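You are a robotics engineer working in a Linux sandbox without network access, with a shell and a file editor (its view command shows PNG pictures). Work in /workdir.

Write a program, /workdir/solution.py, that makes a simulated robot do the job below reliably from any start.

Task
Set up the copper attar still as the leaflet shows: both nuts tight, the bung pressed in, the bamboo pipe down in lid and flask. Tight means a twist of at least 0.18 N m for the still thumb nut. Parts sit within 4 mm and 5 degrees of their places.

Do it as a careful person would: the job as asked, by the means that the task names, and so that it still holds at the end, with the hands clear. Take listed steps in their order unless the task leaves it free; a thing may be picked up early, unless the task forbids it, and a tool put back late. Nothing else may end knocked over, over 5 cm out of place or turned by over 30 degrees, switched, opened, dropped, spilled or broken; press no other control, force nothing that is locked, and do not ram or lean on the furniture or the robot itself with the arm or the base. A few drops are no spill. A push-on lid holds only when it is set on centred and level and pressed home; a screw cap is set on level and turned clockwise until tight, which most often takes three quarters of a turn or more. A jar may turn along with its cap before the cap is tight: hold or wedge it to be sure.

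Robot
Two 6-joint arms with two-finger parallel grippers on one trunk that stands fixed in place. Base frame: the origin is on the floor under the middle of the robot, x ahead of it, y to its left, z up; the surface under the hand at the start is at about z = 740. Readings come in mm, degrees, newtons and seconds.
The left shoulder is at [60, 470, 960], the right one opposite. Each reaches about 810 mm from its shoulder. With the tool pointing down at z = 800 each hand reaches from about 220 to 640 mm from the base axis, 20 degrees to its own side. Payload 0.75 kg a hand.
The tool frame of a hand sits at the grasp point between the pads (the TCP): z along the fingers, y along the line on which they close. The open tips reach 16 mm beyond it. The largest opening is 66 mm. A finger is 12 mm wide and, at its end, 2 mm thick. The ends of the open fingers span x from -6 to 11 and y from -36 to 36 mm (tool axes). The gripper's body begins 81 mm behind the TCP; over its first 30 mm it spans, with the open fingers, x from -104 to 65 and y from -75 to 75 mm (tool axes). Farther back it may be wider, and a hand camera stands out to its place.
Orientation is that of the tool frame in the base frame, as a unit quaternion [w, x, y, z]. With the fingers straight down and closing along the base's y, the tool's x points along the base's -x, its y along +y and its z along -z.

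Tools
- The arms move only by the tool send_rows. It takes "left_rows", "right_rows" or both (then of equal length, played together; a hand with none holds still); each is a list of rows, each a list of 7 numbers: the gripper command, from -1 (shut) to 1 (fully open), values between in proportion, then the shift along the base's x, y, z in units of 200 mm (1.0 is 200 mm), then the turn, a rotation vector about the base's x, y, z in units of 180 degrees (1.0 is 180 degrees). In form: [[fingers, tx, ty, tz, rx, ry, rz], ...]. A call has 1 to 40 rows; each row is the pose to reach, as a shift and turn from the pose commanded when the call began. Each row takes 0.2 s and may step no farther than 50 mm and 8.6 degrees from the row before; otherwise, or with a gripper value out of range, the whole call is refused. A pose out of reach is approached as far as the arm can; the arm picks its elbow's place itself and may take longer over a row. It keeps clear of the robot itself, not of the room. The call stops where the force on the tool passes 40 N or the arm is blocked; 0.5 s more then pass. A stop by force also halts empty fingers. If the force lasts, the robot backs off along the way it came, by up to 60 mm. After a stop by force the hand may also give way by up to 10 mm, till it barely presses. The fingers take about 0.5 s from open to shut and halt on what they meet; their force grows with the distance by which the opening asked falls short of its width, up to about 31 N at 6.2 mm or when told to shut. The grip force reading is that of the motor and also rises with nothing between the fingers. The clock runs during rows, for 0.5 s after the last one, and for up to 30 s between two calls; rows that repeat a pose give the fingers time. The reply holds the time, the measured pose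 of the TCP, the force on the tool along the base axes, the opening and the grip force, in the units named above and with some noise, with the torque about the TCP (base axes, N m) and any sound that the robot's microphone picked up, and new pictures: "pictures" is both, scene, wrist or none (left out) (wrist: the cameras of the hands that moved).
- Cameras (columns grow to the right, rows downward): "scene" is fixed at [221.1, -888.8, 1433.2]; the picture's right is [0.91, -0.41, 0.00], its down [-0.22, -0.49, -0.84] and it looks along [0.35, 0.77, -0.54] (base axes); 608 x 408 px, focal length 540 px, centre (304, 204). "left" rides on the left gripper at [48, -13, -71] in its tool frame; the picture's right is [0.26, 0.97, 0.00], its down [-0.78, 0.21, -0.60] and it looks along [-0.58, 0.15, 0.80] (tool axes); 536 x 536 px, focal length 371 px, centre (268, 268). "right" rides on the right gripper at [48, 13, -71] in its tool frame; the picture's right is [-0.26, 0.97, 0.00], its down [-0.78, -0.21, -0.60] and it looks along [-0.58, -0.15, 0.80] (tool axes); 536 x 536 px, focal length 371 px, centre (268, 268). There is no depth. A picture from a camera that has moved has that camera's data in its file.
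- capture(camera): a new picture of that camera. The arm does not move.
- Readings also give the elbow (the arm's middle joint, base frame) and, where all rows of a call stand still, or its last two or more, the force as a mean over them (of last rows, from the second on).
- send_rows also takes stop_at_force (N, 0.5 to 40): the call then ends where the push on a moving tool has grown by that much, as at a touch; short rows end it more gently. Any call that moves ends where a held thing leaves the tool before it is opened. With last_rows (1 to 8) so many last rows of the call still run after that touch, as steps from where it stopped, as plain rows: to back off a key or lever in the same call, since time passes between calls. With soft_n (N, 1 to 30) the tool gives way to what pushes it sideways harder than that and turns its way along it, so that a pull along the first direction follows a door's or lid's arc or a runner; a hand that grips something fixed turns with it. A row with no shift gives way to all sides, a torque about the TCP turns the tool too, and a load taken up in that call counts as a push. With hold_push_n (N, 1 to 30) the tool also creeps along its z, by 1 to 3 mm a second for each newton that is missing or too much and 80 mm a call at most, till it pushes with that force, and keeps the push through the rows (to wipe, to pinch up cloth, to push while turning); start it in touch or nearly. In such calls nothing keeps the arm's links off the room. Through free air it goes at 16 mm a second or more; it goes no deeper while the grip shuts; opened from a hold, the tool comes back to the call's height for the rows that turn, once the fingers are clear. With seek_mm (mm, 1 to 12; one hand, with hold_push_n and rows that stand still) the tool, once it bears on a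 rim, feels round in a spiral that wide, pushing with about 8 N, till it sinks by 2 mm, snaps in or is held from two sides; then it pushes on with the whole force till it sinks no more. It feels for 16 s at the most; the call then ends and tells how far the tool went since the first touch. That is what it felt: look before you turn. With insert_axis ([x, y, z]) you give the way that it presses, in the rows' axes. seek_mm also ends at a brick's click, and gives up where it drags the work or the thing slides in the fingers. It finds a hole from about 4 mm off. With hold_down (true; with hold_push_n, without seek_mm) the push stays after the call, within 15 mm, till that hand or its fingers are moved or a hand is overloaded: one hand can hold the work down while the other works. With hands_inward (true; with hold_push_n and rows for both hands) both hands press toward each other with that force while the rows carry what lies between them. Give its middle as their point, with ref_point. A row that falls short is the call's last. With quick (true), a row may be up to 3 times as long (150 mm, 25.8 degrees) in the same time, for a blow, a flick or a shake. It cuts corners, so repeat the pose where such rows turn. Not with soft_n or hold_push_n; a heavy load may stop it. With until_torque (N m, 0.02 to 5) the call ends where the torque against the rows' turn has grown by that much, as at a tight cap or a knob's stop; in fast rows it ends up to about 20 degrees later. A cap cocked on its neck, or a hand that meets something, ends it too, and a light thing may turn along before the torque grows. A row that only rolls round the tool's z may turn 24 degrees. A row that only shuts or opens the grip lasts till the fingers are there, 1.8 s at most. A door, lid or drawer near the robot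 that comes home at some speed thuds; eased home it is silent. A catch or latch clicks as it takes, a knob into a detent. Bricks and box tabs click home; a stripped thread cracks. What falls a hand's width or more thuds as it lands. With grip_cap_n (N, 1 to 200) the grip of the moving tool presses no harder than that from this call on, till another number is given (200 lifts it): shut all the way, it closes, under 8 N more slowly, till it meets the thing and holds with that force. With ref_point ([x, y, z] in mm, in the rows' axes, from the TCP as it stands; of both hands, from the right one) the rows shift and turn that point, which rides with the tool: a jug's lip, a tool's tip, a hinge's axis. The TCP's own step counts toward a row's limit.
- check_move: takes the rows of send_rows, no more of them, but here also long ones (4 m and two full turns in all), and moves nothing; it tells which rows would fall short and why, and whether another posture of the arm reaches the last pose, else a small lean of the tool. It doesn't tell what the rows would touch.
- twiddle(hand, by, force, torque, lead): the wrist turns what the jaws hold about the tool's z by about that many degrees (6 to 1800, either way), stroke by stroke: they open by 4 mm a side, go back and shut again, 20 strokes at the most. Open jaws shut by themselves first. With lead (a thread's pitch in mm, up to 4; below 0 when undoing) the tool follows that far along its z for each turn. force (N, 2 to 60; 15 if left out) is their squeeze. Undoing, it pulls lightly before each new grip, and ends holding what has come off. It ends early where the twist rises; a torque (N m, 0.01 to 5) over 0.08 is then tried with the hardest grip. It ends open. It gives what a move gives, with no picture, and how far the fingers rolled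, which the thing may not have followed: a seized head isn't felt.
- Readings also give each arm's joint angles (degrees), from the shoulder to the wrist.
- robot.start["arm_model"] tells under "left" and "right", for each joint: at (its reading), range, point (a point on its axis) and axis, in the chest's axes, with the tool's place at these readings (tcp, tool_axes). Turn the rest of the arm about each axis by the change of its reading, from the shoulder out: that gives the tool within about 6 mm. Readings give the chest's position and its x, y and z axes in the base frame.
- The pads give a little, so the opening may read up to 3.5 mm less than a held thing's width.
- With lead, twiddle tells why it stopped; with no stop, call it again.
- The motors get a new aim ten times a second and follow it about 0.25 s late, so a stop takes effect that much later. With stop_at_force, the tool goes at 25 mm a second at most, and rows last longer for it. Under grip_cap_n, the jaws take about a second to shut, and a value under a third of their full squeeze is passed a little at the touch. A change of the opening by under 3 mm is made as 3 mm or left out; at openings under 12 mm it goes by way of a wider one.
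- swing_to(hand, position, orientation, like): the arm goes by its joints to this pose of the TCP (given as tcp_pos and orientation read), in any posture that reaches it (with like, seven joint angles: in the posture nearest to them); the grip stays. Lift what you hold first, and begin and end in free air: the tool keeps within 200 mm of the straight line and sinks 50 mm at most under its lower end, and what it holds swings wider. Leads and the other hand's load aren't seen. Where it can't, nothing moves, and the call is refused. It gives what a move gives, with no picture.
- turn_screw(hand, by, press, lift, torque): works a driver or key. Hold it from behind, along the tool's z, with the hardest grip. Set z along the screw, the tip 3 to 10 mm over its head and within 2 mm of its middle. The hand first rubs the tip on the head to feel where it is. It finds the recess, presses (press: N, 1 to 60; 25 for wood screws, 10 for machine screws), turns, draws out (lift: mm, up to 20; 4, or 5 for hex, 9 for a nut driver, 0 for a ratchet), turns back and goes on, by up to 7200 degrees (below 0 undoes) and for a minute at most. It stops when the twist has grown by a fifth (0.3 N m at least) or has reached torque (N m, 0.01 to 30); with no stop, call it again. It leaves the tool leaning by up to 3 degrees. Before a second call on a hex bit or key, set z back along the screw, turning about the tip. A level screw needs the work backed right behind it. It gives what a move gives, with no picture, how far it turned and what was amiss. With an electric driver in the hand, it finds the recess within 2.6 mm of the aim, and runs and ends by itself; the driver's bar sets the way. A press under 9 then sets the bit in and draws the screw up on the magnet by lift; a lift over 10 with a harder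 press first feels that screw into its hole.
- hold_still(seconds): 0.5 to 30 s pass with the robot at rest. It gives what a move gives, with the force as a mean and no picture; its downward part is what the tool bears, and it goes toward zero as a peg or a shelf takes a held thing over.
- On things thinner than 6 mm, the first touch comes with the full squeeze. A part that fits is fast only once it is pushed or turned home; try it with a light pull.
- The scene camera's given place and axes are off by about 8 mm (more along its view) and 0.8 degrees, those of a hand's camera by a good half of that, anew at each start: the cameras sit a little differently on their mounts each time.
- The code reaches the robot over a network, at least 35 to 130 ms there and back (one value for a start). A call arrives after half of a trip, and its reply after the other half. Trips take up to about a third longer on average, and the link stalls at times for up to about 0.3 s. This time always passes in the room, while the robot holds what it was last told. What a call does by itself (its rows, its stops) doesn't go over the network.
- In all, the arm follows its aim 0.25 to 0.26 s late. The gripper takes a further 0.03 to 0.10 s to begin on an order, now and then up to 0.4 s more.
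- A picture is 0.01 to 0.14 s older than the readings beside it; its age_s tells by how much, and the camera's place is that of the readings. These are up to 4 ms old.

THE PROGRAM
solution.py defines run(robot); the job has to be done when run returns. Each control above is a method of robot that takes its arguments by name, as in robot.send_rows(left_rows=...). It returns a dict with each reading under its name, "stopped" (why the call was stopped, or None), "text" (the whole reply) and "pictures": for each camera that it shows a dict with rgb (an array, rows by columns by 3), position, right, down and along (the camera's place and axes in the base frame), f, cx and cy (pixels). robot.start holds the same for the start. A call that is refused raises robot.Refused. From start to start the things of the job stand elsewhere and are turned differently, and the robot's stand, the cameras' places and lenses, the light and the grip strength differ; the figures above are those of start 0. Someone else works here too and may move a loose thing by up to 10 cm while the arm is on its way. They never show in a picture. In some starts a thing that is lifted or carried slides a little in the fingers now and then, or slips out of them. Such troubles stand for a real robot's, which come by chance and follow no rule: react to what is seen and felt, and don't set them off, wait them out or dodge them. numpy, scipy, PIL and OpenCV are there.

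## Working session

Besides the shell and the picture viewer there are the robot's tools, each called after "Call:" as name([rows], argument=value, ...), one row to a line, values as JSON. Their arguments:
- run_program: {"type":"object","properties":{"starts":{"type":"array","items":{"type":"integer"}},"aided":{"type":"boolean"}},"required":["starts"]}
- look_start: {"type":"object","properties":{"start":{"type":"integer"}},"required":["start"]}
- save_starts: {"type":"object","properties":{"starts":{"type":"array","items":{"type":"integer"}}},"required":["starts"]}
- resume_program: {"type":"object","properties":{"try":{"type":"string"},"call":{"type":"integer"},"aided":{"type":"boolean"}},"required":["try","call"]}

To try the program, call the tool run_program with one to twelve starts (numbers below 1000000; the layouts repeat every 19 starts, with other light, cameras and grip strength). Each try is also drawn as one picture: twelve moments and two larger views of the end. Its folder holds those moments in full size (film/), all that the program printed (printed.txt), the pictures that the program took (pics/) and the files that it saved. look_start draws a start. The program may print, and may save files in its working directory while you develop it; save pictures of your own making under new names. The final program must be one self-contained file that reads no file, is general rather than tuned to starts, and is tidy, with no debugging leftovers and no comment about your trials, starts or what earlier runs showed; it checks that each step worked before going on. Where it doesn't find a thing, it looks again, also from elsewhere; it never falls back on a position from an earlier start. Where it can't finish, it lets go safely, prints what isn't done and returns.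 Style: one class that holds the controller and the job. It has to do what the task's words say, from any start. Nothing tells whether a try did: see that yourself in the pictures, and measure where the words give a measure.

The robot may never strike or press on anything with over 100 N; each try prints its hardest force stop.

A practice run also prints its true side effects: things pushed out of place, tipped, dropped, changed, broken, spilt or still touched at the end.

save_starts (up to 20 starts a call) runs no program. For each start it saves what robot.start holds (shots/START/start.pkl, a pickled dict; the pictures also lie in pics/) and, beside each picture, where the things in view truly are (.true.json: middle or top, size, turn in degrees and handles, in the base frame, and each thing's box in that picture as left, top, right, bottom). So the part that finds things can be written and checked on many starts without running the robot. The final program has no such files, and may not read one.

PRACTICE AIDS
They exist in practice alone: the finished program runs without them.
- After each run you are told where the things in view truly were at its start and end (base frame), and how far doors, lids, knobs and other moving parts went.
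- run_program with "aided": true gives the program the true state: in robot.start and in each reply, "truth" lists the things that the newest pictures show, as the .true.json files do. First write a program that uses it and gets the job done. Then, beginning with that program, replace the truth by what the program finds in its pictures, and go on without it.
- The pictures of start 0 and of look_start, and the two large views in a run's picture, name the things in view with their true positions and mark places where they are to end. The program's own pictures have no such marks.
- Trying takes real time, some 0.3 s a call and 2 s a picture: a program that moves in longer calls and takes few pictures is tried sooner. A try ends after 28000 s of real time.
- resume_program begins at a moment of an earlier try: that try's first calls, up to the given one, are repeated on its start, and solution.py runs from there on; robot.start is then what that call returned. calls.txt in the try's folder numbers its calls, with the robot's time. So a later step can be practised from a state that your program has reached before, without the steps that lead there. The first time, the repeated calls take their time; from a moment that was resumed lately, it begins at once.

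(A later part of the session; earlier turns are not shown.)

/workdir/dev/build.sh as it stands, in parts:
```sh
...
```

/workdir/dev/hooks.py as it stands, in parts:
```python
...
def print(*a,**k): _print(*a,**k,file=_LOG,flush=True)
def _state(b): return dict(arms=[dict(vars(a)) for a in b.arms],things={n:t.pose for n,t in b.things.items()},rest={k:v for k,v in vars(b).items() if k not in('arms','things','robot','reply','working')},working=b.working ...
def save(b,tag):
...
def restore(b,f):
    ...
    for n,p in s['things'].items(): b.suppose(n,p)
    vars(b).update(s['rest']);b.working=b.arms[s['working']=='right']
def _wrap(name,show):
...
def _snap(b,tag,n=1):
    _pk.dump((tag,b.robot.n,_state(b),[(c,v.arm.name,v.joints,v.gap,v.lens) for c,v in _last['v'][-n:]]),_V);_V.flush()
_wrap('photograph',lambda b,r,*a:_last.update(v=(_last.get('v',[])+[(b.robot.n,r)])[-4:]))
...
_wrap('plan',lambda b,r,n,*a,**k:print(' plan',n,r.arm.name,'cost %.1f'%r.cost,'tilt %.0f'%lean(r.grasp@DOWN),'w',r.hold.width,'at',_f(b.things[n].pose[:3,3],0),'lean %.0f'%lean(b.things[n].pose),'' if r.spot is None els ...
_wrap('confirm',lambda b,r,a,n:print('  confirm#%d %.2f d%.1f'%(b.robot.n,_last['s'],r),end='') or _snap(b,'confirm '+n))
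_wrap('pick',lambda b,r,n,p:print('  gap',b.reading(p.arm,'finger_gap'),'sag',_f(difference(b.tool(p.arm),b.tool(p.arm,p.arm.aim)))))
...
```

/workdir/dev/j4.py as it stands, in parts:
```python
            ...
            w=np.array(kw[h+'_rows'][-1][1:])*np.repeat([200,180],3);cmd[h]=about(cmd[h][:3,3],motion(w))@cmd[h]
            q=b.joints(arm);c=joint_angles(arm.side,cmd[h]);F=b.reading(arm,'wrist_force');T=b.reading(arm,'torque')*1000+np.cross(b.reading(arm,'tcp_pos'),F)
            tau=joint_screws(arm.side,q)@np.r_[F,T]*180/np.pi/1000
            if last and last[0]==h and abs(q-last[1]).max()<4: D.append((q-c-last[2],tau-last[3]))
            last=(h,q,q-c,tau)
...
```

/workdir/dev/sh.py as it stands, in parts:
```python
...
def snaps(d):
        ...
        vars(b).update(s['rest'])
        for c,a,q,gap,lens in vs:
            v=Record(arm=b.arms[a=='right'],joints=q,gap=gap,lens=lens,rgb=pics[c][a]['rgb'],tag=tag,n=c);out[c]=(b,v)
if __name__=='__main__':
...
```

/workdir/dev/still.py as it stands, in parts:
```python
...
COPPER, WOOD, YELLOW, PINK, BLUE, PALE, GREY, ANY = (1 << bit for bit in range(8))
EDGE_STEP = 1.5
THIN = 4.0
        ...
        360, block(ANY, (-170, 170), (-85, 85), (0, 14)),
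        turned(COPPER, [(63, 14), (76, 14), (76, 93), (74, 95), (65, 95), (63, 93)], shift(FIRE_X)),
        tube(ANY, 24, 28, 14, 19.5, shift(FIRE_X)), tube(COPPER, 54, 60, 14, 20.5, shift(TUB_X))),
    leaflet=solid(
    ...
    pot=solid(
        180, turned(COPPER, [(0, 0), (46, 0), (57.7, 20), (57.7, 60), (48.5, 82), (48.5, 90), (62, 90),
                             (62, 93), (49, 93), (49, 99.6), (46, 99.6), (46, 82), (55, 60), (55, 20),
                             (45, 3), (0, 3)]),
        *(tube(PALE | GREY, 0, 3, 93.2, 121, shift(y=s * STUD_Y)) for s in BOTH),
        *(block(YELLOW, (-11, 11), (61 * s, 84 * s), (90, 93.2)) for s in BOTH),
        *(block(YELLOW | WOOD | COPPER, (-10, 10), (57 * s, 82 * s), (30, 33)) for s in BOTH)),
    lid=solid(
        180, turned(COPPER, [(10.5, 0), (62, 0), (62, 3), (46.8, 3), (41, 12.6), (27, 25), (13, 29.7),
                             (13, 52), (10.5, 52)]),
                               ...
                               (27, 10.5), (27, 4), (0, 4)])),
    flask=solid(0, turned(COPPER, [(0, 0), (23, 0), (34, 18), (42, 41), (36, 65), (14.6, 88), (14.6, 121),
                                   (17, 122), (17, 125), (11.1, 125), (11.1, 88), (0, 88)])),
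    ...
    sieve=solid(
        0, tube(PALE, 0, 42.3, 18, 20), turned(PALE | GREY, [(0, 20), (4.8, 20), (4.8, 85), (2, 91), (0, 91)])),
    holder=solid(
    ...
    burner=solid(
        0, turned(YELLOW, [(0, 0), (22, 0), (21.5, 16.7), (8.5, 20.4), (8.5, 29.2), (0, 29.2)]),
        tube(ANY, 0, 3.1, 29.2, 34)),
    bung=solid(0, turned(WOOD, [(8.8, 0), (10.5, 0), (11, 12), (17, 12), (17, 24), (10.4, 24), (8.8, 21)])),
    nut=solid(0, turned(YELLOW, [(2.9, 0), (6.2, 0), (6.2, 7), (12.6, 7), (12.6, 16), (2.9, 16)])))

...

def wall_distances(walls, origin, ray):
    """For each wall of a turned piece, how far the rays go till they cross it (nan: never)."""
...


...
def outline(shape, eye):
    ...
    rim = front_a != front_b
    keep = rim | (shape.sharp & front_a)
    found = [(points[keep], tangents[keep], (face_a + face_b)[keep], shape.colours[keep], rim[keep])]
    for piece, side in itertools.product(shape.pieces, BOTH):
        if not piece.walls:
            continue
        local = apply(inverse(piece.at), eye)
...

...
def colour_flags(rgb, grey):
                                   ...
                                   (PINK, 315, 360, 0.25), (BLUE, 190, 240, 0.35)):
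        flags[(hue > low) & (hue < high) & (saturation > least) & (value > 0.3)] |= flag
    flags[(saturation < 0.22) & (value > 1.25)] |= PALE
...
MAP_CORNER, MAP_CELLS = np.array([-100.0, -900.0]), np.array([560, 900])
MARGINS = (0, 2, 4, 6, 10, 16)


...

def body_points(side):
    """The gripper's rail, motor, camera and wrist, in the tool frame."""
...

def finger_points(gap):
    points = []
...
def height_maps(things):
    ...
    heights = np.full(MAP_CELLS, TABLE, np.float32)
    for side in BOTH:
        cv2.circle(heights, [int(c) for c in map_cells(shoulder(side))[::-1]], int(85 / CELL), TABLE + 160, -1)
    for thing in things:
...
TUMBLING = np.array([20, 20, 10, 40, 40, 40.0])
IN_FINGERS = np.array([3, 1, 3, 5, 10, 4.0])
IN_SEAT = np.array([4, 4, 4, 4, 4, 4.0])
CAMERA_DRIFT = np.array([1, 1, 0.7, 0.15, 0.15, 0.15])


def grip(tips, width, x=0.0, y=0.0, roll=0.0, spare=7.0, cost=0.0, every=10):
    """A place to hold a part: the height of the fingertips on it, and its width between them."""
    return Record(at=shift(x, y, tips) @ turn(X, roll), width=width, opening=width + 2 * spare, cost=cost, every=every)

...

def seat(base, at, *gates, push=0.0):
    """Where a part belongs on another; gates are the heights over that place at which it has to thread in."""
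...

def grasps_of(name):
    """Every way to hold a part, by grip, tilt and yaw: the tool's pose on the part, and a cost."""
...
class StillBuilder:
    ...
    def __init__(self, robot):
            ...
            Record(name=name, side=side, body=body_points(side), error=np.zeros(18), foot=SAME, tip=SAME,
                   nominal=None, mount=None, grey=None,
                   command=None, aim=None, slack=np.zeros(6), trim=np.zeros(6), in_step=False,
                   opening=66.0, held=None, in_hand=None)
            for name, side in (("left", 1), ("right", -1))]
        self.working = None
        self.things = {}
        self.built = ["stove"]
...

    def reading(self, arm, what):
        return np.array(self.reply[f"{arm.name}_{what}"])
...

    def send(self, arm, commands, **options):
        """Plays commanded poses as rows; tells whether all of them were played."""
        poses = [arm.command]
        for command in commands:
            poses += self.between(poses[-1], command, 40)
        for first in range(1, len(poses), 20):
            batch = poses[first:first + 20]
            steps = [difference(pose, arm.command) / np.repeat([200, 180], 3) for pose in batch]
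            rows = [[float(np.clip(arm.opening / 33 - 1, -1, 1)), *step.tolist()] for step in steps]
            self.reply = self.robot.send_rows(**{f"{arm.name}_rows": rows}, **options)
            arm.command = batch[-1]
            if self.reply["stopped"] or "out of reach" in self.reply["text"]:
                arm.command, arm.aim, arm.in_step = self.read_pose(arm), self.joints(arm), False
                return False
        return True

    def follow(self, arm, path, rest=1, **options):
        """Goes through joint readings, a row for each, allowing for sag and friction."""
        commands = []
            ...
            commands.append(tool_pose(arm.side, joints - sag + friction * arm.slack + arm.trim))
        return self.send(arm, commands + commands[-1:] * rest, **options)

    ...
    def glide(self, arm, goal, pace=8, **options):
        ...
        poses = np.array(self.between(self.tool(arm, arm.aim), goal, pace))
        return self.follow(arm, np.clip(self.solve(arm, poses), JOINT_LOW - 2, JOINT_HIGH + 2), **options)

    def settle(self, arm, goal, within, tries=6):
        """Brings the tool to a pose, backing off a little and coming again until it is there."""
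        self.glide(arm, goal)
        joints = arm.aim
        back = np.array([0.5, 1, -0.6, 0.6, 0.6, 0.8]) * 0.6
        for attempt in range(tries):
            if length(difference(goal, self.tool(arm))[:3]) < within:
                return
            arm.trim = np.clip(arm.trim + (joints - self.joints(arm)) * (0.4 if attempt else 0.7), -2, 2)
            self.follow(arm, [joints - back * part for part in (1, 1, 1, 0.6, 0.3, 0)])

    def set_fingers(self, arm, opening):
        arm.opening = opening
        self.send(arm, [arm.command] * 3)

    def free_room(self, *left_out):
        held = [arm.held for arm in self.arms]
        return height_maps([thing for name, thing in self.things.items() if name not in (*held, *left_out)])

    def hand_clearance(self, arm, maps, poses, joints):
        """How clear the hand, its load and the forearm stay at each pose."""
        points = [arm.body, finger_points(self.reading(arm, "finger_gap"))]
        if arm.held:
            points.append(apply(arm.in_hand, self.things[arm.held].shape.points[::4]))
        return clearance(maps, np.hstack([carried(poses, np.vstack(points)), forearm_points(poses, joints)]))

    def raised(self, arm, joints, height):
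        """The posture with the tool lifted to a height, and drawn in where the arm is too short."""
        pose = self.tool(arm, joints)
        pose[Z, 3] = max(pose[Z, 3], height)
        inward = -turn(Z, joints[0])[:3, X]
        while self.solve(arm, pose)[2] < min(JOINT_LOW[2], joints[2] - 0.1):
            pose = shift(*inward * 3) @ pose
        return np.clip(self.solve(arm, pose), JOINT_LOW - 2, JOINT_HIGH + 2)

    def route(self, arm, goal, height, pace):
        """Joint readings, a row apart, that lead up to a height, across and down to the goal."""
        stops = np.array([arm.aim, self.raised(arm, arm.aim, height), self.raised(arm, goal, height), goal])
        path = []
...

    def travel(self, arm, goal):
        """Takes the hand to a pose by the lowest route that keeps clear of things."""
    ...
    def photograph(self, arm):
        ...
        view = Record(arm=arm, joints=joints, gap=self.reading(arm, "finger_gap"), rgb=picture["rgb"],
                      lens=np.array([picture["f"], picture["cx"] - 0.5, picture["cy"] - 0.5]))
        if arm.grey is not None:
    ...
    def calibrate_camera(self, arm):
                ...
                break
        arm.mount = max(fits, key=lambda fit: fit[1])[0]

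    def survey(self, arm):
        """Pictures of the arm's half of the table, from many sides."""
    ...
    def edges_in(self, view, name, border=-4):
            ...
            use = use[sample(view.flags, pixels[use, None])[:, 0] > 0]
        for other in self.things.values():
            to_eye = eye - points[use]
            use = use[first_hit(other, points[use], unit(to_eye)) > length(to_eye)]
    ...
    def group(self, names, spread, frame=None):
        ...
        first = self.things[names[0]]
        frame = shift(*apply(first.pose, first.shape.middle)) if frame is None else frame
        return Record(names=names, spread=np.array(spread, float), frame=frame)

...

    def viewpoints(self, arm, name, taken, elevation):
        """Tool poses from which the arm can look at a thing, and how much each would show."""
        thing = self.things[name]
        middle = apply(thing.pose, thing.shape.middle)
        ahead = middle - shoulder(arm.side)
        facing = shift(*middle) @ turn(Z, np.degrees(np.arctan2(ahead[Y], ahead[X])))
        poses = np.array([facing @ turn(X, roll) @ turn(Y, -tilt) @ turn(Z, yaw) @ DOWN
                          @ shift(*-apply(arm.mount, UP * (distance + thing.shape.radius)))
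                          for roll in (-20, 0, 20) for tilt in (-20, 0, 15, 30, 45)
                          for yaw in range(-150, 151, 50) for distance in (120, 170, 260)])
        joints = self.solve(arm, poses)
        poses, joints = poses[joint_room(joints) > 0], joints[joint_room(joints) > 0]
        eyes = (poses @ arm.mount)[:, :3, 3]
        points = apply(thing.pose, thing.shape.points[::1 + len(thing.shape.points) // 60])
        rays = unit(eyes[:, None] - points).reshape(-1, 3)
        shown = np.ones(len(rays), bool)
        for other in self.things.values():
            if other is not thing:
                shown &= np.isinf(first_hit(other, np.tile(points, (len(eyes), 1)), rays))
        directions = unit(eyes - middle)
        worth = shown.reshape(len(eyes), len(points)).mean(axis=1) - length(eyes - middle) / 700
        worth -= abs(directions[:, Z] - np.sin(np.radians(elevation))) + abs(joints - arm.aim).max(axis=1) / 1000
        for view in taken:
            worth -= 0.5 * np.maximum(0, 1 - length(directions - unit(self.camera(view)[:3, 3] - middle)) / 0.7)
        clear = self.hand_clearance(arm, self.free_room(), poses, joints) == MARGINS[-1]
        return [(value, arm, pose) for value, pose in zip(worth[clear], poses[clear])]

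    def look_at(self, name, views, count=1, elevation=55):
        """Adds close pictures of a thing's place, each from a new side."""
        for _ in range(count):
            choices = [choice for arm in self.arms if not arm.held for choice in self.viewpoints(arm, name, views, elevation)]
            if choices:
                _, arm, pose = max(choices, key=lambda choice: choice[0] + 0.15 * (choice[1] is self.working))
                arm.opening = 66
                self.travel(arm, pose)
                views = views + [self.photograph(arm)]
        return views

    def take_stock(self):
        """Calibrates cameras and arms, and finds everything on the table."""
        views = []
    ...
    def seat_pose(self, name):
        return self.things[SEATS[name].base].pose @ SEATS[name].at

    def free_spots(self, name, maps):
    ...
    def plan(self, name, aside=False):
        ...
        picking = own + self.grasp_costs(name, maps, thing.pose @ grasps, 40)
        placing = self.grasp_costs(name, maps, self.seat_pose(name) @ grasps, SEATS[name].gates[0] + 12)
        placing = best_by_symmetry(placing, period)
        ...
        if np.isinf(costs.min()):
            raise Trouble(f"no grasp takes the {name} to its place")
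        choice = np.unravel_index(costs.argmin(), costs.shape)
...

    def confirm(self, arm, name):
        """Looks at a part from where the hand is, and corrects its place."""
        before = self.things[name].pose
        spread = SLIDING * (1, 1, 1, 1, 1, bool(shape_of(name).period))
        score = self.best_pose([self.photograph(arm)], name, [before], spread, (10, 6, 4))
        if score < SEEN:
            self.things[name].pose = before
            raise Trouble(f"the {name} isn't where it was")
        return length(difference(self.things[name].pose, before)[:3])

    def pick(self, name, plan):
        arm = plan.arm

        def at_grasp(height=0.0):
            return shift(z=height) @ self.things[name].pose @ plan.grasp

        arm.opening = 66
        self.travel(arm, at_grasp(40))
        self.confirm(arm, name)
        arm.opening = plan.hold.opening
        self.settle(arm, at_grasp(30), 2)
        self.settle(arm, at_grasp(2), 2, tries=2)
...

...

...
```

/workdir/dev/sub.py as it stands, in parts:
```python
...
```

```bash
cd /workdir/dev && export OMP_NUM_THREADS=1 && sed -i "s/T=b.reading(arm,'torque')\*1000+np.cross/T=float(os.environ['K'])*b.reading(arm,'torque')*1000+np.cross/; s/abs(q-last\[1\]).max()<4/abs(q-last[1]).max()<4 and b.reading(arm,'finger_gap')>20/" j4.py; K=0 python3 j4.py 013_start0 013_start11; cat t9.py | head -40; ls ../runs/010_start0 ../runs/011_start15; cat ../runs/010_start0/printed.txt | head -40 | cut -c1-200
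```

```text
013_start0 38 Nm/deg [-0.991  0.753  3.716  0.117  0.701  0.   ] [-13.55   49.066   5.535   3.051  37.471   0.   ] sd [0.433 0.994 1.704 0.207 0.91  0.   ]
013_start11 34 Nm/deg [ 1.304  0.86   3.39  -0.026 -1.17   0.   ] [ 9.563 15.24   4.937 -9.792 -8.554  0.   ] sd [0.338 1.111 1.495 0.124 0.717 0.   ]
from ba2 import *
V,TR,DM=pickle.load(open('ba3.pkl','rb'));SH={n:build(n,DM[n]) for n in DM}
A={};G={}
for v in V[::2]:
    rgb=cv2.GaussianBlur(v.rgb.astype(np.float32),(0,0),1);mx=rgb.max(2);sat=1-rgb.min(2)/(mx+1)
    g=np.median(rgb[(sat<.3)&(mx>30)&(mx<150)&~v.mask],0);G.setdefault((v.st,v.h),[]).append(g)
    hsv=cv2.cvtColor(rgb/g,cv2.COLOR_RGB2HSV)
    yy,xx=np.mgrid[2:536:6,2:536:6];ok=~v.mask[yy,xx];yy,xx=yy[ok],xx[ok]
    d=unit(np.c_[(xx-v.K[1])/v.K[0],(yy-v.K[2])/v.K[0],np.ones(len(xx))]);ns=list(TR[v.st])
    Z=np.array([first_hit(SH[kind(n)],(inv(TR[v.st][n])@v.C)[:3,3],d@(inv(TR[v.st][n])@v.C)[:3,:3].T) for n in ns])
    for i,n in enumerate(ns):
        m=(Z.argmin(0)==i)&np.isfinite(Z[i]);A.setdefault(kind(n),[]).append(hsv[yy[m],xx[m]])
for n,l in A.items():
    x=np.vstack(l);x[:,0]=(x[:,0]+60)%360-60;p=np.percentile(x,[5,25,50,75,95],axis=0)
    print(n,'H',p[:,0].round(0),'S',p[:,1].round(2),'V',p[:,2].round(1))
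print([np.median(g,0).round(0).tolist() for g in G.values()])
../runs/010_start0:
calls.txt
film
film.png
log.pkl
pics
printed.txt
solution.py

../runs/011_start15:
pics
A 480 1.0,0.4,0.3 | -0.4,0.6,-0.1 | -0.5,-0.9,-0.5 | -0.3,0.2,0.0 | 0.6,-0.3,-0.3 | -0.2,-0.1,-0.7 | 0.5,-0.2,0.6
A 600 0.2,-0.0,-1.0 | 0.1,-1.0,1.8 | -2.6,0.5,-4.9 | -0.3,-0.0,0.2 | 1.1,-0.7,2.3 | 1.1,0.6,1.2 | -0.5,0.3,-0.4
A 690 0.5,-1.0,1.7 | -0.3,-0.2,-0.5 | -0.6,1.7,0.6 | -0.3,0.3,1.5 | 0.0,-0.1,-0.1 | 0.3,1.1,-1.3 | -0.4,-0.3,0.6
B 480 0.1,1.5,-0.3 | -0.8,0.0,0.0 | -0.3,-1.3,-0.4 | 0.8,-0.2,0.3 | 0.9,-0.6,0.9 | 0.5,0.1,-0.4 | -1.5,0.4,-1.3
B 600 -0.2,0.5,0.8 | 0.5,0.3,-0.1 | -0.2,-0.2,1.1 | 1.2,-0.4,0.1 | 0.6,0.3,-1.0 | 0.0,-0.5,0.6 | -1.5,0.6,0.5
B 690 -1.6,0.6,0.0 | 0.9,0.2,2.1 | 0.7,-0.1,2.5 | 0.3,-0.2,0.1 | -0.5,-0.0,-0.8 | -0.2,-0.9,-0.6 | 0.5,-0.1,-0.4
C 480 0.4,0.9,0.2 | 0.0,-0.4,0.3 | 0.3,-0.2,0.1 | -0.3,-0.0,1.0 | -0.9,0.4,-0.6 | -0.6,-0.0,-0.4 | 1.6,0.1,0.3
C 600 0.0,-0.6,1.0 | -0.6,0.6,0.0 | 0.5,1.5,-0.5 | -0.4,0.1,-0.1 | 0.2,0.6,1.0 | -0.1,-0.1,0.8 | 0.4,0.1,-0.1
C 690 -0.1,-0.2,2.2 | 0.4,0.3,0.9 | 0.1,-0.2,0.8 | -0.8,0.7,-0.8 | -0.5,-0.4,0.1 | 0.4,-0.2,0.0 | -0.1,0.6,0.8
D 480 -0.4,0.9,0.0 | -0.3,0.7,-0.3 | -0.6,0.7,-0.2 | 0.6,-1.1,2.1 | 0.9,-0.8,1.0 | -0.4,0.8,-1.4 | -0.4,0.9,-1.4
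D 600 -0.9,1.3,-1.0 | -1.3,0.3,-2.6 | 0.1,-0.5,-1.7 | -0.6,-0.3,-0.2 | 0.3,-0.2,0.9 | 0.6,0.4,-0.4 | 0.2,0.8,-0.5
D 690 0.3,1.6,1.7 | -0.1,0.2,-0.2 | -0.6,-0.9,-1.2 | -0.2,-0.8,-0.7 | 0.2,-0.1,-1.4 | -0.8,-0.0,-1.2 | -0.3,-0.0,0.5
```

```bash
cd /workdir/dev && export OMP_NUM_THREADS=1 && cat > e1.py <<'E'
from sub import *
# ---- parts
cut('b_','        180, turned(COPPER, [(0, 0), (46, 0), (57.7','        *(tube(PALE | GREY, 0, 3','''        180, turned(COPPER, [(0, 0), (36, 0), (48.6, 8.8), (56.8, 21), (59.4, 38), (58.3, 54), (54.3, 69.6),
                             (48.4, 83), (48.4, 90), (62, 90), (62, 93.2), (48.7, 93.2), (48.9, 99.6),
                             (46, 99.6), (46, 82), (55, 54), (54, 21), (33, 3), (0, 3)]),
''')
sub('b_','(57 * s, 82 * s), (30, 33))','(58 * s, 82 * s), (29.1, 33))')
sub('b_','[(63, 14), (76, 14), (76, 93), (74, 95), (65, 95), (63, 93)]','[(63.8, 14), (76, 14), (76, 93), (73.8, 95), (65.2, 95), (63.5, 93)]')
sub('b_','tube(ANY, 24, 28, 14, 19.5, shift(FIRE_X)), tube(COPPER, 54, 60, 14, 20.5, shift(TUB_X))','tube(ANY, 24, 27.5, 14, 19.3, shift(FIRE_X)), tube(COPPER, 53.8, 59.8, 14, 20.7, shift(TUB_X))')
sub('b_','(41, 12.6), (27, 25), (13, 29.7)','(41, 12.9), (27, 24.6), (13, 29.2)')
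cut('b_','    flask=solid(','    basket=','''    flask=solid(0, turned(COPPER, [(0, 0), (24.2, 0), (24.5, 9.3), (35.1, 21), (40.7, 36.3), (41, 49.7),
                                   (35.4, 66.8), (14.7, 87.6), (14.7, 120.8), (16.5, 122), (16.7, 125.2),
                                   (11.5, 125.2), (11.5, 20), (0, 20)])),
''')
sub('b_','''        0, tube(PALE, 0, 42.3, 18, 20), turned(PALE | GREY, [(0, 20), (4.8, 20), (4.8, 85), (2, 91), (0, 91)])),''','''        0, tube(UNSEEN, 0, 30, 0, 18), tube(PALE, 0, 42.2, 18, 20.3),
        turned(PALE | GREY, [(0, 20.3), (4.8, 20.3), (4.8, 85), (2.3, 91), (0, 91)])),''')
sub('b_','''[(0, 0), (22, 0), (21.5, 16.7), (8.5, 20.4), (8.5, 29.2), (0, 29.2)]),
        tube(ANY, 0, 3.1, 29.2, 34)''','''[(0, 0), (21.5, 0), (22, 16.6), (8.8, 20.8), (8.8, 29.5), (0, 29.5)]),
        tube(ANY, 0, 3.1, 29.5, 34)''')
sub('b_','[(8.8, 0), (10.5, 0), (11, 12), (17, 12), (17, 24), (10.4, 24), (8.8, 21)]','[(8.8, 0), (10.8, 0), (11.4, 12), (17, 12), (17, 24), (10.6, 24), (8.8, 21.3)]')
sub('b_','(6.2, 7), (12.6, 7), (12.6, 16), (2.9, 16)]','(6.2, 6.6), (12.4, 6.6), (12.4, 16), (2.9, 16)]')
sub('b_','EDGE_STEP = 1.5','UNSEEN = 0\nEDGE_STEP = 1.5')
sub('b_','    keep = rim | (shape.sharp & front_a)\n','    keep = (rim | (shape.sharp & front_a)) & (shape.colours != UNSEEN)\n')
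sub('b_','        if not piece.walls:\n            continue','        if not piece.walls or piece.colour == UNSEEN:\n            continue')
sub('b_','def wall_distances(','''def tipped_attitudes(shape):
    """The ways in which a part can lie on the table when it doesn't stand upright."""
    hull = cv2.convexHull(shape.points[:, 1:].astype(np.float32))
    corners = cv2.approxPolyDP(hull, shape.radius / 20, True)[:, 0]
    attitudes = []
    for side in np.roll(corners, -1, axis=0) - corners:
        angle = np.degrees(np.arctan2(side[1], side[0])) % 360
        if length(side) > 0.6 * shape.radius and 20 < angle < (340 if shape.period == 360 else 190):
            tipped = turn(X, -angle)
            attitudes.append(shift(z=-apply(tipped, shape.points)[:, Z].min()) @ tipped)
    return attitudes


def wall_distances(''')
sub('c_','(value > 0.3)]','(value > 0.22)]')
# ---- room
cut('d_','def body_points(side):','def finger_points','''def body_boxes(side):
    """The gripper's rail, motor, camera and wrist, in the tool frame."""
    return (((-35, 35), (-75, 75), (-111, -81)), ((-95, -35), (-42, 42), (-140, -89)),
            ((-106, -95), (-42, 42), (-140, -100)), ((35, 70), (-13 * side - 24, -13 * side + 24), (-111, -66)),
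            ((-42, 42), (-42, 42), (-240, -111)))


def body_points(side):
    return np.vstack([box_points(*box, 12) for box in body_boxes(side)])


HAND_SHAPE = solid(360, *(block(UNSEEN, *box) for box in body_boxes(0)))
FOREARM_SHAPE = solid(0, tube(UNSEEN, 0, 55, -FOREARM, 30))
FINGER_SHAPE = solid(360, *(block(UNSEEN, (-4 - 0.35 * back, 9 + 0.22 * back), (0.1 * back, 5 + 0.45 * back),
                                  (16 - back, 8 - back)) for back in range(0, 80, 8)))


''')
sub('d_','''    for side in BOTH:
        cv2.circle(heights''','''    heights[:map_cells(STAND_EDGE)[X]] = STAND_EDGE[Z]
    for side in BOTH:
        cv2.circle(heights''')
sub('d_','MARGINS = (0, 2, 4, 6, 10, 16)','MARGINS = (0, 2, 4, 6, 10, 16)\nSTAND_EDGE = np.array([178, 0, 836])')
# ---- job data
cut('e_','def seat(base','def grasps_of','''def seat(base, at, gates, play, keys=((0, 0, 0),), short=0.0):
    """Where a part belongs on another.

    At the gates, heights over that place, its key points have to thread in with this much play.
    It is let go short of the place where the fingers can't follow it down.
    """
    return Record(base=base, at=at, gates=gates, play=play, keys=np.array(keys, float), short=short)


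# The leaflet's steps, in their order.
SEATS = {
    "burner": seat("stove", shift(FIRE_X, 0, 14), (82, 5.5), 2),
    "pot": seat("stove", shift(FIRE_X, 0, 54.5), (32, 12), 2.5, [(0, 70 * s, 30) for s in BOTH]),
    "sieve": seat("pot", shift(z=3), (98, 79, 2), 3),
    "basket": seat("sieve", shift(z=20.3), (77,), 3),
    "ring": seat("pot", shift(z=93.2), (12, 6.5), 1.4, short=4.2),
    "lid": seat("pot", shift(z=101.2), (20,), 1, [(0, STUD_Y * s, 0) for s in BOTH]),
    "nut 1": seat("pot", shift(0, STUD_Y, 104.2), (17,), 1),
    "nut 2": seat("pot", shift(0, -STUD_Y, 104.2), (17,), 1),
    "tub": seat("stove", shift(TUB_X, 0, 14), (7,), 2.4),
    "flask": seat("tub", shift(z=4), (60, 6.5), 2.3),
    "bung": seat("flask", shift(z=113.2), (12,), 1),
    "pipe": seat("bung", shift(-LEG_X, 0, 6), (20,), 1.6, [(LEG_X, 0, 0), (-LEG_X, 0, 56)])}
# Parts that shift as one once they are in place.
STACKS = (("stove",), ("pot", "sieve", "basket", "ring", "lid", *NUTS), ("tub",), ("flask", "bung"))
FINGERTIPS = np.array([(3, 15 * s, 14) for s in BOTH])


''')
cut('e_','IN_FINGERS =','\n\ndef grip(','''IN_FINGERS = np.array([3, 1, 3, 5, 10, 4.0])
IN_SEAT = np.array([4, 4, 4, 4, 4, 4.0])
NUDGED = np.array([1, 1, 0.2, 0.1, 0.1, 0.5])
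''')
# ---- moving
sub('f_','opening=66.0, held=None, in_hand=None)','parked=True, opening=66.0, held=None, in_hand=None)')
sub('f_','        self.working = None\n','')
sub('f_','    def reading(self, arm, what):','''    def other(self, arm):
        return self.arms[arm is self.arms[0]]

    def reading(self, arm, what):''')
cut('f_','    def send(self','    def follow(','''    def send(self, arm, commands, **options):
        """Plays commanded poses as rows."""
        poses = [arm.command]
        for command in commands:
            poses += self.between(poses[-1], command, 40)
        for first in range(1, len(poses), 20):
            batch = poses[first:first + 20]
            steps = [difference(pose, arm.command) / np.repeat([200, 180], 3) for pose in batch]
            rows = [[float(np.clip(arm.opening / 33 - 1, -1, 1)), *step.tolist()] for step in steps]
            self.reply = self.robot.send_rows(**{f"{arm.name}_rows": rows}, **options)
            arm.command = batch[-1]
            if arm.held:
                self.things[arm.held].pose = self.tool(arm) @ arm.in_hand
            if self.reply["stopped"] or "out of reach" in self.reply["text"]:
                arm.command, arm.aim, arm.in_step = self.read_pose(arm), self.joints(arm), False
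                raise RuntimeError(f"the {arm.name} arm stopped: {self.reply['stopped'] or 'out of reach'}")

''')
sub('f_','        return self.send(arm, commands + commands[-1:] * rest, **options)','        self.send(arm, commands + commands[-1:] * rest, **options)')
cut('f_','        return self.follow(arm, np.clip(self.solve(arm, poses)','    def set_fingers','''        self.follow(arm, np.clip(self.solve(arm, poses), JOINT_LOW - 2, JOINT_HIGH + 2), **options)

    def rise(self, arm, by, pace=6):
        self.glide(arm, shift(z=by) @ self.tool(arm, arm.aim), pace)

    def steer(self, arm, goal, keys):
        """Trims the joints towards a pose. The large joints move in jerks, so the wrist does the fine work."""
        joints = self.joints(arm)
        error, screws = self.solve(arm, goal) - joints, joint_screws(arm.side, joints + arm.error[:6])
        sideways = [(screws[:, :3] + np.cross(screws[:, 3:], key))[:, :2] for key in apply(goal, keys)]
        effect = np.hstack([*sideways, 20 * screws[:, 3:]]).T
        change = error * (abs(error) > (0.2, 0.5, 0.8, np.inf, np.inf, np.inf))
        change[3:] = np.linalg.lstsq(effect[:, 3:], effect @ (error - change), rcond=None)[0]
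        arm.slack = np.where(change * arm.slack < -0.05, 0.2 * np.sign(change), arm.slack)
        arm.trim = np.clip(arm.trim + 0.7 * change, -4, 4)

    def lower(self, arm, goal, end, keys, within=np.inf):
        """Lowers the tool to a height over a pose, or till it is borne; tells the height that it reached.

        On the way it steers its key points to within this distance of their plumb lines.
        """
        def offsets(joints=None):
            return apply(self.tool(arm, joints), keys) - apply(goal, keys)

        aimed, height, behind = offsets(arm.aim)[:, Z].mean(), offsets()[:, Z].mean(), 0.0
        for count in range(22):
            step = min(height - end, max(0.6 * (height - end), 2), 6 if behind or not count else 16)
            step *= abs(step) > 0.6
            aimed -= step
            self.glide(arm, shift(z=aimed) @ goal, 4)
            before, height = height, offsets()[:, Z].mean()
            behind = behind + step - (before - height) if before - height < 0.6 * step else 0.0
            DEBUG and print(" %.1f/%.1f" % (height, length(offsets()[:, :2]).max()), end="")
            if behind > (4 if np.isinf(within) else 9):
                break
            if height < end + 0.8 and length(offsets()[:, :2]).max() < within + 0.02 * count:
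                break
            if np.isfinite(within):
                self.steer(arm, shift(z=height) @ goal, keys)
        DEBUG and print(" |", end="")
        return height

''')
cut('f_','    def free_room(','    def hand_clearance','''    def limbs(self, arm):
        """The arm as things, which block views and ways."""
        tool, gap = self.tool(arm), self.reading(arm, "finger_gap")
        return [Record(shape=FOREARM_SHAPE, pose=joint_frames(arm.side, self.joints(arm))[3]),
                Record(shape=HAND_SHAPE, pose=tool),
                *(Record(shape=FINGER_SHAPE, pose=tool @ turn(Z, angle) @ shift(y=gap / 2)) for angle in (0, 180))]

    def free_room(self, *left_out, beside=None):
        """Height maps of the table, without some things and with a wide berth round an arm."""
        things = [thing for name, thing in self.things.items() if name not in left_out]
        if beside and not beside.parked:
            things += [Record(shape=limb.shape, pose=shift(x, y) @ limb.pose)
                       for limb in self.limbs(beside)[:2] for x in (-20, 20) for y in (-20, 20)]
        return height_maps(things)

''')
cut('f_','    def travel(',None,'''    def travel(self, arm, goal, alone=True):
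        """Takes the hand to a pose by the lowest route that keeps clear of things."""
        if alone and not self.other(arm).held:
            self.park(self.other(arm))
        arm.parked = False
        if not arm.in_step:
            self.rise(arm, 50)
            self.swing(arm, arm.aim)
        maps, routes = self.free_room(arm.held, beside=self.other(arm)), []
        joints = np.clip(self.solve(arm, goal), JOINT_LOW - 2, JOINT_HIGH + 2)
        for height in TABLE + np.arange(0, 401, 40):
            path = np.vstack([arm.aim, self.route(arm, joints, height, 12)])
            kept = self.hand_clearance(arm, maps, np.array([self.tool(arm, q) for q in path]), path)
            steps = np.arange(len(kept))
            wanted = np.minimum(np.minimum(kept[0] + steps, kept[-1] + steps[::-1]) - 2, MARGINS[-1])
            routes.append((np.maximum(wanted - kept, 0).sum(), height))
            if routes[-1][0] == 0:
                break
        arm.trim = np.zeros(6)
        self.follow(arm, self.route(arm, joints, min(routes)[1], 24 if arm.held else 38))

    def park(self, arm):
        if not arm.parked:
            self.travel(arm, reach_pose(arm.side, *PARKED), alone=False)
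            arm.parked = True

''')
# ---- seeing
sub('g_','''                      lens=np.array([picture["f"], picture["cx"] - 0.5, picture["cy"] - 0.5]))''','''                      lens=np.array([picture["f"], picture["cx"] - 0.5, picture["cy"] - 0.5]),
                      blinds=self.limbs(self.other(arm)))''')
sub('g_','        arm.mount = max(fits, key=lambda fit: fit[1])[0]\n','        arm.mount = max(fits, key=lambda fit: fit[1])[0]\n        arm.lens, arm.window = views[-1].lens, np.uint8(~finger_mask(arm.mount, views[-1]))\n')
sub('f_','nominal=None, mount=None, grey=None,','nominal=None, mount=None, lens=None, window=None, grey=None,')
sub('g_','''        for other in self.things.values():
            to_eye''','''        for other in (*self.things.values(), *view.blinds):
            to_eye''')
cut('g_','    def viewpoints(','    def take_stock','''    def viewpoints(self, arm, name, taken, elevation):
        """Tool poses from which the arm can look at a thing, and how much each would show."""
        thing = self.things[name]
        middle = apply(thing.pose, thing.shape.middle)
        ahead = middle - shoulder(arm.side)
        facing = shift(*middle) @ turn(Z, np.degrees(np.arctan2(ahead[Y], ahead[X])))
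        poses = np.array([facing @ turn(X, roll) @ turn(Y, -tilt) @ turn(Z, yaw) @ DOWN
                          @ shift(*-apply(arm.mount, np.multiply(sight, distance + thing.shape.radius)))
                          for roll in (-20, 0, 20) for tilt in (-20, 0, 15, 30, 45)
                          for yaw in (-150, -100, -60, -30, 0, 30, 60, 100, 150)
                          for distance in (120, 170, 260) for sight in (UP, (0, -0.28, 0.96))])
        joints = self.solve(arm, poses)
        poses, joints = poses[joint_room(joints) > 0], joints[joint_room(joints) > 0]
        if not len(poses):
            return []
        eyes = (poses @ arm.mount)[:, :3, 3]
        points = apply(thing.pose, thing.shape.points[::1 + len(thing.shape.points) // 60])
        rays = unit(eyes[:, None] - points).reshape(-1, 3)
        shown = sample(arm.window, project(arm.lens, carried(inverse(poses @ arm.mount), points))).ravel() > 0
        for other in (*self.things.values(), *self.limbs(self.other(arm))):
            if other is not thing:
                shown &= np.isinf(first_hit(other, np.tile(points, (len(eyes), 1)), rays))
        directions = unit(eyes - middle)
        worth = shown.reshape(len(eyes), len(points)).mean(axis=1) - length(eyes - middle) / 700
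        worth -= abs(directions[:, Z] - np.sin(np.radians(elevation))) + abs(joints - arm.aim).max(axis=1) / 1000
        for view in taken:
            worth -= 0.5 * np.maximum(0, 1 - length(directions - unit(self.camera(view)[:3, 3] - middle)) / 0.9)
        maps = self.free_room(beside=self.other(arm) if self.other(arm).held else None)
        clear = self.hand_clearance(arm, maps, poses, joints) == MARGINS[-1]
        return [(value, arm, pose) for value, pose in zip(worth[clear], poses[clear])]

    def look_at(self, name, views, count=1, elevation=55):
        """Adds close pictures of a thing's place, each from a new side."""
        for _ in range(count):
            choices = [choice for arm in self.arms if not arm.held
                       for choice in self.viewpoints(arm, name, views, elevation)]
            if choices:
                _, arm, pose = max(choices, key=lambda choice: choice[0] - 0.1 * choice[1].parked)
                arm.opening = 66
                self.travel(arm, pose)
                views = views + [self.photograph(arm)]
        return views

''')
sub('f_','finger_points(self.reading(arm, "finger_gap"))]','finger_points(self.reading(arm, "finger_gap") if arm.held else 66)]')
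# ---- work
sub('h_','raise Trouble(f"no grasp','raise RuntimeError(f"no grasp')
sub('h_','''        return self.things[SEATS[name].base].pose @ SEATS[name].at
''','''        base = self.things[SEATS[name].base].pose
        if name == "pipe":
            span = base[:3, 3] - apply(self.things["lid"].pose, 50 * UP)
            base = shift(*base[:3, 3]) @ turn(Z, np.degrees(np.arctan2(span[Y], span[X])))
        return base @ SEATS[name].at
''')
sub('h_','placing = self.grasp_costs(name, maps, self.seat_pose(name) @ grasps, SEATS[name].gates[0] + 12)','''seated = shift(z=SEATS[name].short) @ self.seat_pose(name)
        placing = self.grasp_costs(name, maps, seated @ grasps, SEATS[name].gates[0] + HOVER)''')
sub('e_','FINGERTIPS =','HOVER = 20\nFINGERTIPS =')
cut('h_','    def confirm(',None,'''    def confirm(self, arm, name):
        """Looks at a part from where the hand is, and corrects its place."""
        before = self.things[name].pose
        if self.best_pose([self.photograph(arm)], name, [before], SLIDING, (10, 6, 4)) < SEEN:
            self.things[name].pose = before
            raise RuntimeError(f"the {name} isn't where it was")

    def pick(self, name, plan):
        arm = plan.arm
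        arm.opening = 66
        self.travel(arm, shift(z=40) @ self.things[name].pose @ plan.grasp)
        self.confirm(arm, name)
        arm.opening = plan.hold.opening
        self.lower(arm, self.things[name].pose @ plan.grasp, 6, FINGERTIPS, 2)
        self.confirm(arm, name)
        self.lower(arm, self.things[name].pose @ plan.grasp, 0, FINGERTIPS, 0.8)
        self.set_fingers(arm, plan.hold.width + 3)
        self.set_fingers(arm, 0)
        self.check_grip(name, plan)
        in_hand = inverse(self.tool(arm)) @ self.things[name].pose
        arm.held, arm.in_hand = name, shift(y=-apply(in_hand @ plan.grasp, FINGERTIPS)[:, Y].mean()) @ in_hand
        self.rise(arm, 40, 5)
        self.check_grip(name, plan)

    def check_grip(self, name, plan):
        if abs(self.reading(plan.arm, "finger_gap") + 1.5 - plan.hold.width) > 4.5:
            raise RuntimeError(f"the {name} isn't in the fingers")

    def let_go(self, arm, opening):
        gap = self.reading(arm, "finger_gap")
        arm.held = None
        self.set_fingers(arm, gap + 4)
        self.set_fingers(arm, max(opening, gap + 8))
        self.rise(arm, 50)

    def measure(self, arm, bases):
        """Sees, with each camera at hand, where the held part and what it goes onto truly are."""
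        views = [self.photograph(each) for each in self.arms if not each.parked]
        for stack in STACKS:
            if set(stack) & set(bases):
                stack = [name for name in stack if name in self.built]
                self.fit(views, [self.group(stack, NUDGED)], (8, 5, 3))
                DEBUG and print("  base %.2f" % self.agreement(views, stack[0]), end="")
        name, tool = arm.held, self.tool(arm)
        pads, results = tool @ shift(*FINGERTIPS.mean(axis=0)), []
        slips = [(SAME, 0.1, (5, 3)), (SAME, 1, (10, 10, 6, 4, 3)), (SAME, 1, (30, 14, 10, 6, 4, 3))]
        slips += [(turn(Y, angle), 1, (20, 10, 10, 6, 4, 3)) for angle in (12, -12, 25, -25)]
        for slip, freedom, reaches in slips:
            self.things[name].pose = pads @ slip @ inverse(pads) @ tool @ arm.in_hand
            self.fit(views, [self.group([name], IN_FINGERS * freedom, pads)], reaches)
            results.append((self.agreement(views, name) - 0.02 * freedom, self.things[name].pose))
            if len(results) > 1 and max(result[0] for result in results) > SURE:
                break
        score, self.things[name].pose = max(results, key=lambda result: result[0])
        DEBUG and print("  fits", [round(float(r[0]), 2) for r in results], end="")
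        if score < SEEN - 0.1:
            raise RuntimeError(f"the {name} doesn't show in the fingers")
        arm.in_hand = inverse(tool) @ self.things[name].pose

    def handiest(self, arm, goal, stroke, opening):
        """Of the turns that leave the held part the same at its goal, the one that suits the arm best."""
        spins = turn(Z, np.arange(0, 360, shape_of(arm.held).period or 5))
        costs = self.posture_costs(arm, self.free_room(arm.held), goal @ spins @ inverse(arm.in_hand), stroke, opening)
        if np.isinf(costs.min()):
            raise RuntimeError(f"the {arm.held} sits too awkwardly in the fingers")
        return spins[costs.argmin()]

    def set_down(self, arm, spot, opening):
        tool = spot @ self.handiest(arm, spot, HOVER, opening) @ inverse(arm.in_hand)
        self.travel(arm, shift(z=HOVER + 10) @ tool)
        self.lower(arm, tool, 3, FINGERTIPS, 3)
        self.lower(arm, tool, -5, FINGERTIPS)
        self.let_go(arm, opening)

    def misfit(self, name):
        """How far a part is from its seat: sideways, in height, and by its lean."""
        offset = inverse(self.seat_pose(name)) @ self.things[name].pose
        keys = SEATS[name].keys
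        sideways = length((apply(offset, keys)[:, None] - keys)[..., :2]).min(axis=1).max()
        return sideways, (apply(offset, keys) - keys)[:, Z].mean(), lean(offset)

    def sits(self, name, short=0.0):
        sideways, height, slant = self.misfit(name)
        DEBUG and print("  misfit %.1f z%.1f t%.1f" % (sideways, height, slant))
        return sideways < 3.5 and -3 < height < short + 2.5 and slant < 4

    def put_in(self, name, plan):
        """Threads the held part into its seat, and keeps hold of it till it is seen to be there."""
        arm, place = plan.arm, SEATS[name]
        bases = [place.base] + ["lid"] * (name == "pipe")
        hover = place.gates[0] + HOVER
        spin = self.handiest(arm, shift(z=place.short) @ self.seat_pose(name), hover, plan.hold.opening)

        def goal():
            return self.seat_pose(name) @ spin @ inverse(arm.in_hand)

        def down_to(height, within=np.inf):
            return self.lower(arm, goal(), height, apply(arm.in_hand, place.keys), within) < height + 2

        self.travel(arm, shift(z=hover) @ goal())
        self.check_grip(name, plan)
        self.look_at(name, [Record(arm=arm, joints=arm.aim)], elevation=25)
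        for _ in range(5):
            self.measure(arm, bases)
            if place.play < 2:
                down_to(place.gates[0] + 6, 1.5)
                self.measure(arm, bases)
            if all(down_to(gate + 2, 0.4 * place.play) for gate in place.gates):
                down_to(place.short, 1) if place.short else down_to(-4)
            self.measure(arm, bases)
            if self.sits(name, place.gates[0] if name in (*NUTS, "bung") else place.short):
                return
            self.glide(arm, shift(z=hover - self.misfit(name)[1] + 4) @ self.tool(arm, arm.aim), 5)
            arm.trim = np.zeros(6)
        raise RuntimeError(f"the {name} doesn't go into its seat")

    def inspect(self, name):
        """Looks at a part that has been let go; tells whether it is in its seat."""
        views = self.look_at(name, [self.photograph(arm) for arm in self.arms if not arm.parked])
        score = self.best_pose(views, name, [self.things[name].pose], IN_SEAT, (10, 6, 4, 3))
        return self.sits(name) and score > SEEN


''')
sub('g_','''        frame = shift(*apply(first.pose, first.shape.middle)) if frame is None else frame
''','''        if frame is None:
            frame = shift(*apply(first.pose, first.shape.middle))
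            spread = spread * (1, 1, 1, 1, 1, first.shape.period > 0 or lean(first.pose) > 15)
''')
E
python3 e1.py
python3 - <<'E'
s=open('/workdir/dev/hooks.py').read()
s=s.replace(",'working')},working=b.working and b.working.name)",")})").replace(";b.working=b.arms[s['working']=='right']","")
s=s.replace("v.gap,v.lens) for","v.gap,v.lens,[x.pose for x in v.blinds]) for")
i=s.index("_wrap('confirm'")
s=s[:i]+'''_wrap('confirm',lambda b,r,a,n:print('  confirm#%d %.2f'%(b.robot.n,_last['s']),end='') or _snap(b,'confirm '+n))
_wrap('pick',lambda b,r,n,p:print('  gap',b.reading(p.arm,'finger_gap')))
_P=shift(3,0,13)
_wrap('measure',lambda b,r,a,*k:print('  hold#%d'%(b.robot.n),_f(difference(inverse(_P)@a.in_hand@_last.get('g',inverse(a.in_hand))@_P,SAME))) or _snap(b,'hold '+a.held,2))
_wrap('inspect',lambda b,r,n:print('  inspect#%d %.2f'%(b.robot.n,_last['s']),r) or _snap(b,'inspect '+n,3))
def _sound(b,r,*a,**k):
    for k,v in b.reply.items():
        if 'sound' in k or 'heard' in k: print('  SOUND#%d'%b.robot.n,v)
_wrap('send',_sound)
'''
open('/workdir/dev/hooks.py','w').write(s)
s=open('/workdir/dev/sh.py').read()
s=s.replace("for c,a,q,gap,lens in vs:","for c,a,q,gap,lens,bl in vs:").replace("tag=tag,n=c)","tag=tag,n=c,blinds=[Record(shape=x,pose=p) for x,p in zip((FOREARM_SHAPE,HAND_SHAPE,FINGER_SHAPE,FINGER_SHAPE),bl)])")
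open('/workdir/dev/sh.py','w').write(s)
E
cat > x_a.py <<'E'
def run(robot):
    b=StillBuilder(Logged(robot));V=b.take_stock()
    print({n:round(float(b.agreement(V,n)),2) for n in b.things},[(_f(b.things[n].pose[:3,3]),int(lean(b.things[n].pose))) for n in NUTS if n in b.things])
    for n in SEATS:
        save(b,n)
        if n in NUTS: break
        for k in range(3):
          try:
            p=b.plan(n);b.pick(n,p)
            if p.spot is not None: b.set_down(p.arm,p.spot,p.hold.opening);continue
            b.put_in(n,p);b.let_go(p.arm,p.hold.opening);b.inspect(n);b.built.append(n);break
          except RuntimeError as e:
            print('TROUBLE',e)
            if 'left the tool' in str(e): p.arm.held=None
            if p.arm.held: return
            if not b.find(b.look_at(n,[],3),n): return
E
./build.sh x_a.py; python3 -c "
from still import *
for n,s in SHAPES.items(): print(n,[int(lean(a)) for a in tipped_attitudes(s)],end='; ')"
```

```text
1479 solution.py
stove [179]; leaflet [118, 61]; pot [180, 88]; lid [145]; tub [180, 82]; flask [107]; basket [149, 90]; ring [178]; rack [94, 94]; pipe [89, 90]; sieve [119]; holder []; burner [137, 88]; bung [180, 62]; nut [180, 46, 90]; 
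```

Call:
run_program(starts=[0,11], aided=true)

```text
start 0: the program ran to its end; ended at 342 s after 206 calls; force stops 0; side effects: st lamp is still touched; picture: runs/016_start0/film.png
truly, at the start (base frame, mm): clay stove middle [548.0, 5.0, 787.0], turned -93.0 degrees; spirit burner middle [315.0, 437.0, 757.0], turned -21.0 degrees; still pot middle [592.0, 264.0, 800.0], turned -90.0 degrees; steam sieve middle [640.0, 437.0, 785.0], turned 104.0 degrees; petal basket middle [467.0, 431.0, 770.0], turned -102.0 degrees; sealing ring middle [360.0, 85.0, 744.0], turned -90.0 degrees; still lid middle [355.0, 260.0, 766.0], turned -5.0 degrees; cooling tub middle [542.0, -304.0, 772.0], turned -97.0 degrees; receiver flask middle [711.0, -442.0, 802.0], turned -157.0 degrees; bamboo pipe middle [424.0, -362.0, 811.0], turned -87.0 degrees; still thumb nut middle [387.0, -152.0, 748.0], turned 92.0 degrees; still thumb nut middle [366.0, -94.0, 748.0], turned 32.0 degrees; cork bung middle [392.0, -216.0, 752.0], turned -98.0 degrees; nut holder middle [342.0, -46.0, 750.0], turned -105.0 degrees; pipe holder middle [424.0, -362.0, 782.0], turned -87.0 degrees
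truly, at the end (base frame, mm): clay stove middle [548.0, 5.0, 787.0], turned -93.0 degrees; spirit burner middle [551.0, 90.0, 869.0], turned 135.0 degrees; still pot middle [592.0, 264.0, 800.0], turned -90.0 degrees; steam sieve middle [640.0, 437.0, 785.0], turned 104.0 degrees; petal basket middle [467.0, 431.0, 770.0], turned -102.0 degrees; sealing ring middle [360.0, 85.0, 744.0], turned -90.0 degrees; still lid middle [355.0, 260.0, 766.0], turned -5.0 degrees; cooling tub middle [542.0, -304.0, 772.0], turned -97.0 degrees; receiver flask middle [711.0, -442.0, 802.0], turned -157.0 degrees; bamboo pipe middle [424.0, -362.0, 811.0], turned -87.0 degrees; still thumb nut middle [387.0, -152.0, 748.0], turned 92.0 degrees; still thumb nut middle [366.0, -94.0, 748.0], turned 32.0 degrees; cork bung middle [392.0, -216.0, 752.0], turned -98.0 degrees; nut holder middle [342.0, -46.0, 750.0], turned -105.0 degrees; leaflet middle [816.0, -60.0, 873.0], turned -81.0 degrees; pipe holder middle [424.0, -362.0, 782.0], turned -87.0 degrees

start 11: the program ran to its end; ended at 319 s after 179 calls; force stops 0; side effects: st pot is still touched; picture: runs/016_start11/film.png
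truly, at the start (base frame, mm): clay stove middle [430.0, -57.0, 787.0], turned -93.0 degrees; spirit burner middle [268.0, 477.0, 757.0], turned -149.0 degrees; still pot middle [482.0, 221.0, 800.0], turned -91.0 degrees; steam sieve middle [503.0, 438.0, 785.0], turned -147.0 degrees; petal basket middle [326.0, 376.0, 770.0], turned -4.0 degrees; sealing ring middle [253.0, 56.0, 744.0], turned 179.0 degrees; still lid middle [275.0, 218.0, 766.0], turned 0.0 degrees; cooling tub middle [551.0, -334.0, 772.0], turned -33.0 degrees; receiver flask middle [512.0, -523.0, 802.0], turned 85.0 degrees; bamboo pipe middle [391.0, -384.0, 811.0], turned -107.0 degrees; cork bung middle [251.0, -238.0, 752.0], turned -94.0 degrees; nut holder middle [260.0, -115.0, 750.0], turned -90.0 degrees; pipe holder middle [391.0, -384.0, 782.0], turned -107.0 degrees; leaflet middle [708.0, 34.0, 873.0], turned -98.0 degrees
truly, at the end (base frame, mm): clay stove middle [430.0, -57.0, 787.0], turned -93.0 degrees; spirit burner middle [435.0, 27.0, 772.0], turned -53.0 degrees; still pot middle [426.0, 41.0, 885.0], turned -100.0 degrees; steam sieve middle [503.0, 438.0, 785.0], turned -147.0 degrees; petal basket middle [326.0, 376.0, 770.0], turned -4.0 degrees; sealing ring middle [253.0, 56.0, 744.0], turned 179.0 degrees; still lid middle [275.0, 218.0, 766.0], turned 0.0 degrees; cooling tub middle [551.0, -334.0, 772.0], turned -33.0 degrees; receiver flask middle [512.0, -523.0, 802.0], turned 85.0 degrees; bamboo pipe middle [391.0, -384.0, 811.0], turned -107.0 degrees; cork bung middle [251.0, -238.0, 752.0], turned -94.0 degrees; nut holder middle [260.0, -115.0, 750.0], turned -90.0 degrees; leaflet middle [708.0, 34.0, 873.0], turned -98.0 degrees; pipe holder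 middle [391.0, -384.0, 782.0], turned -107.0 degrees
```

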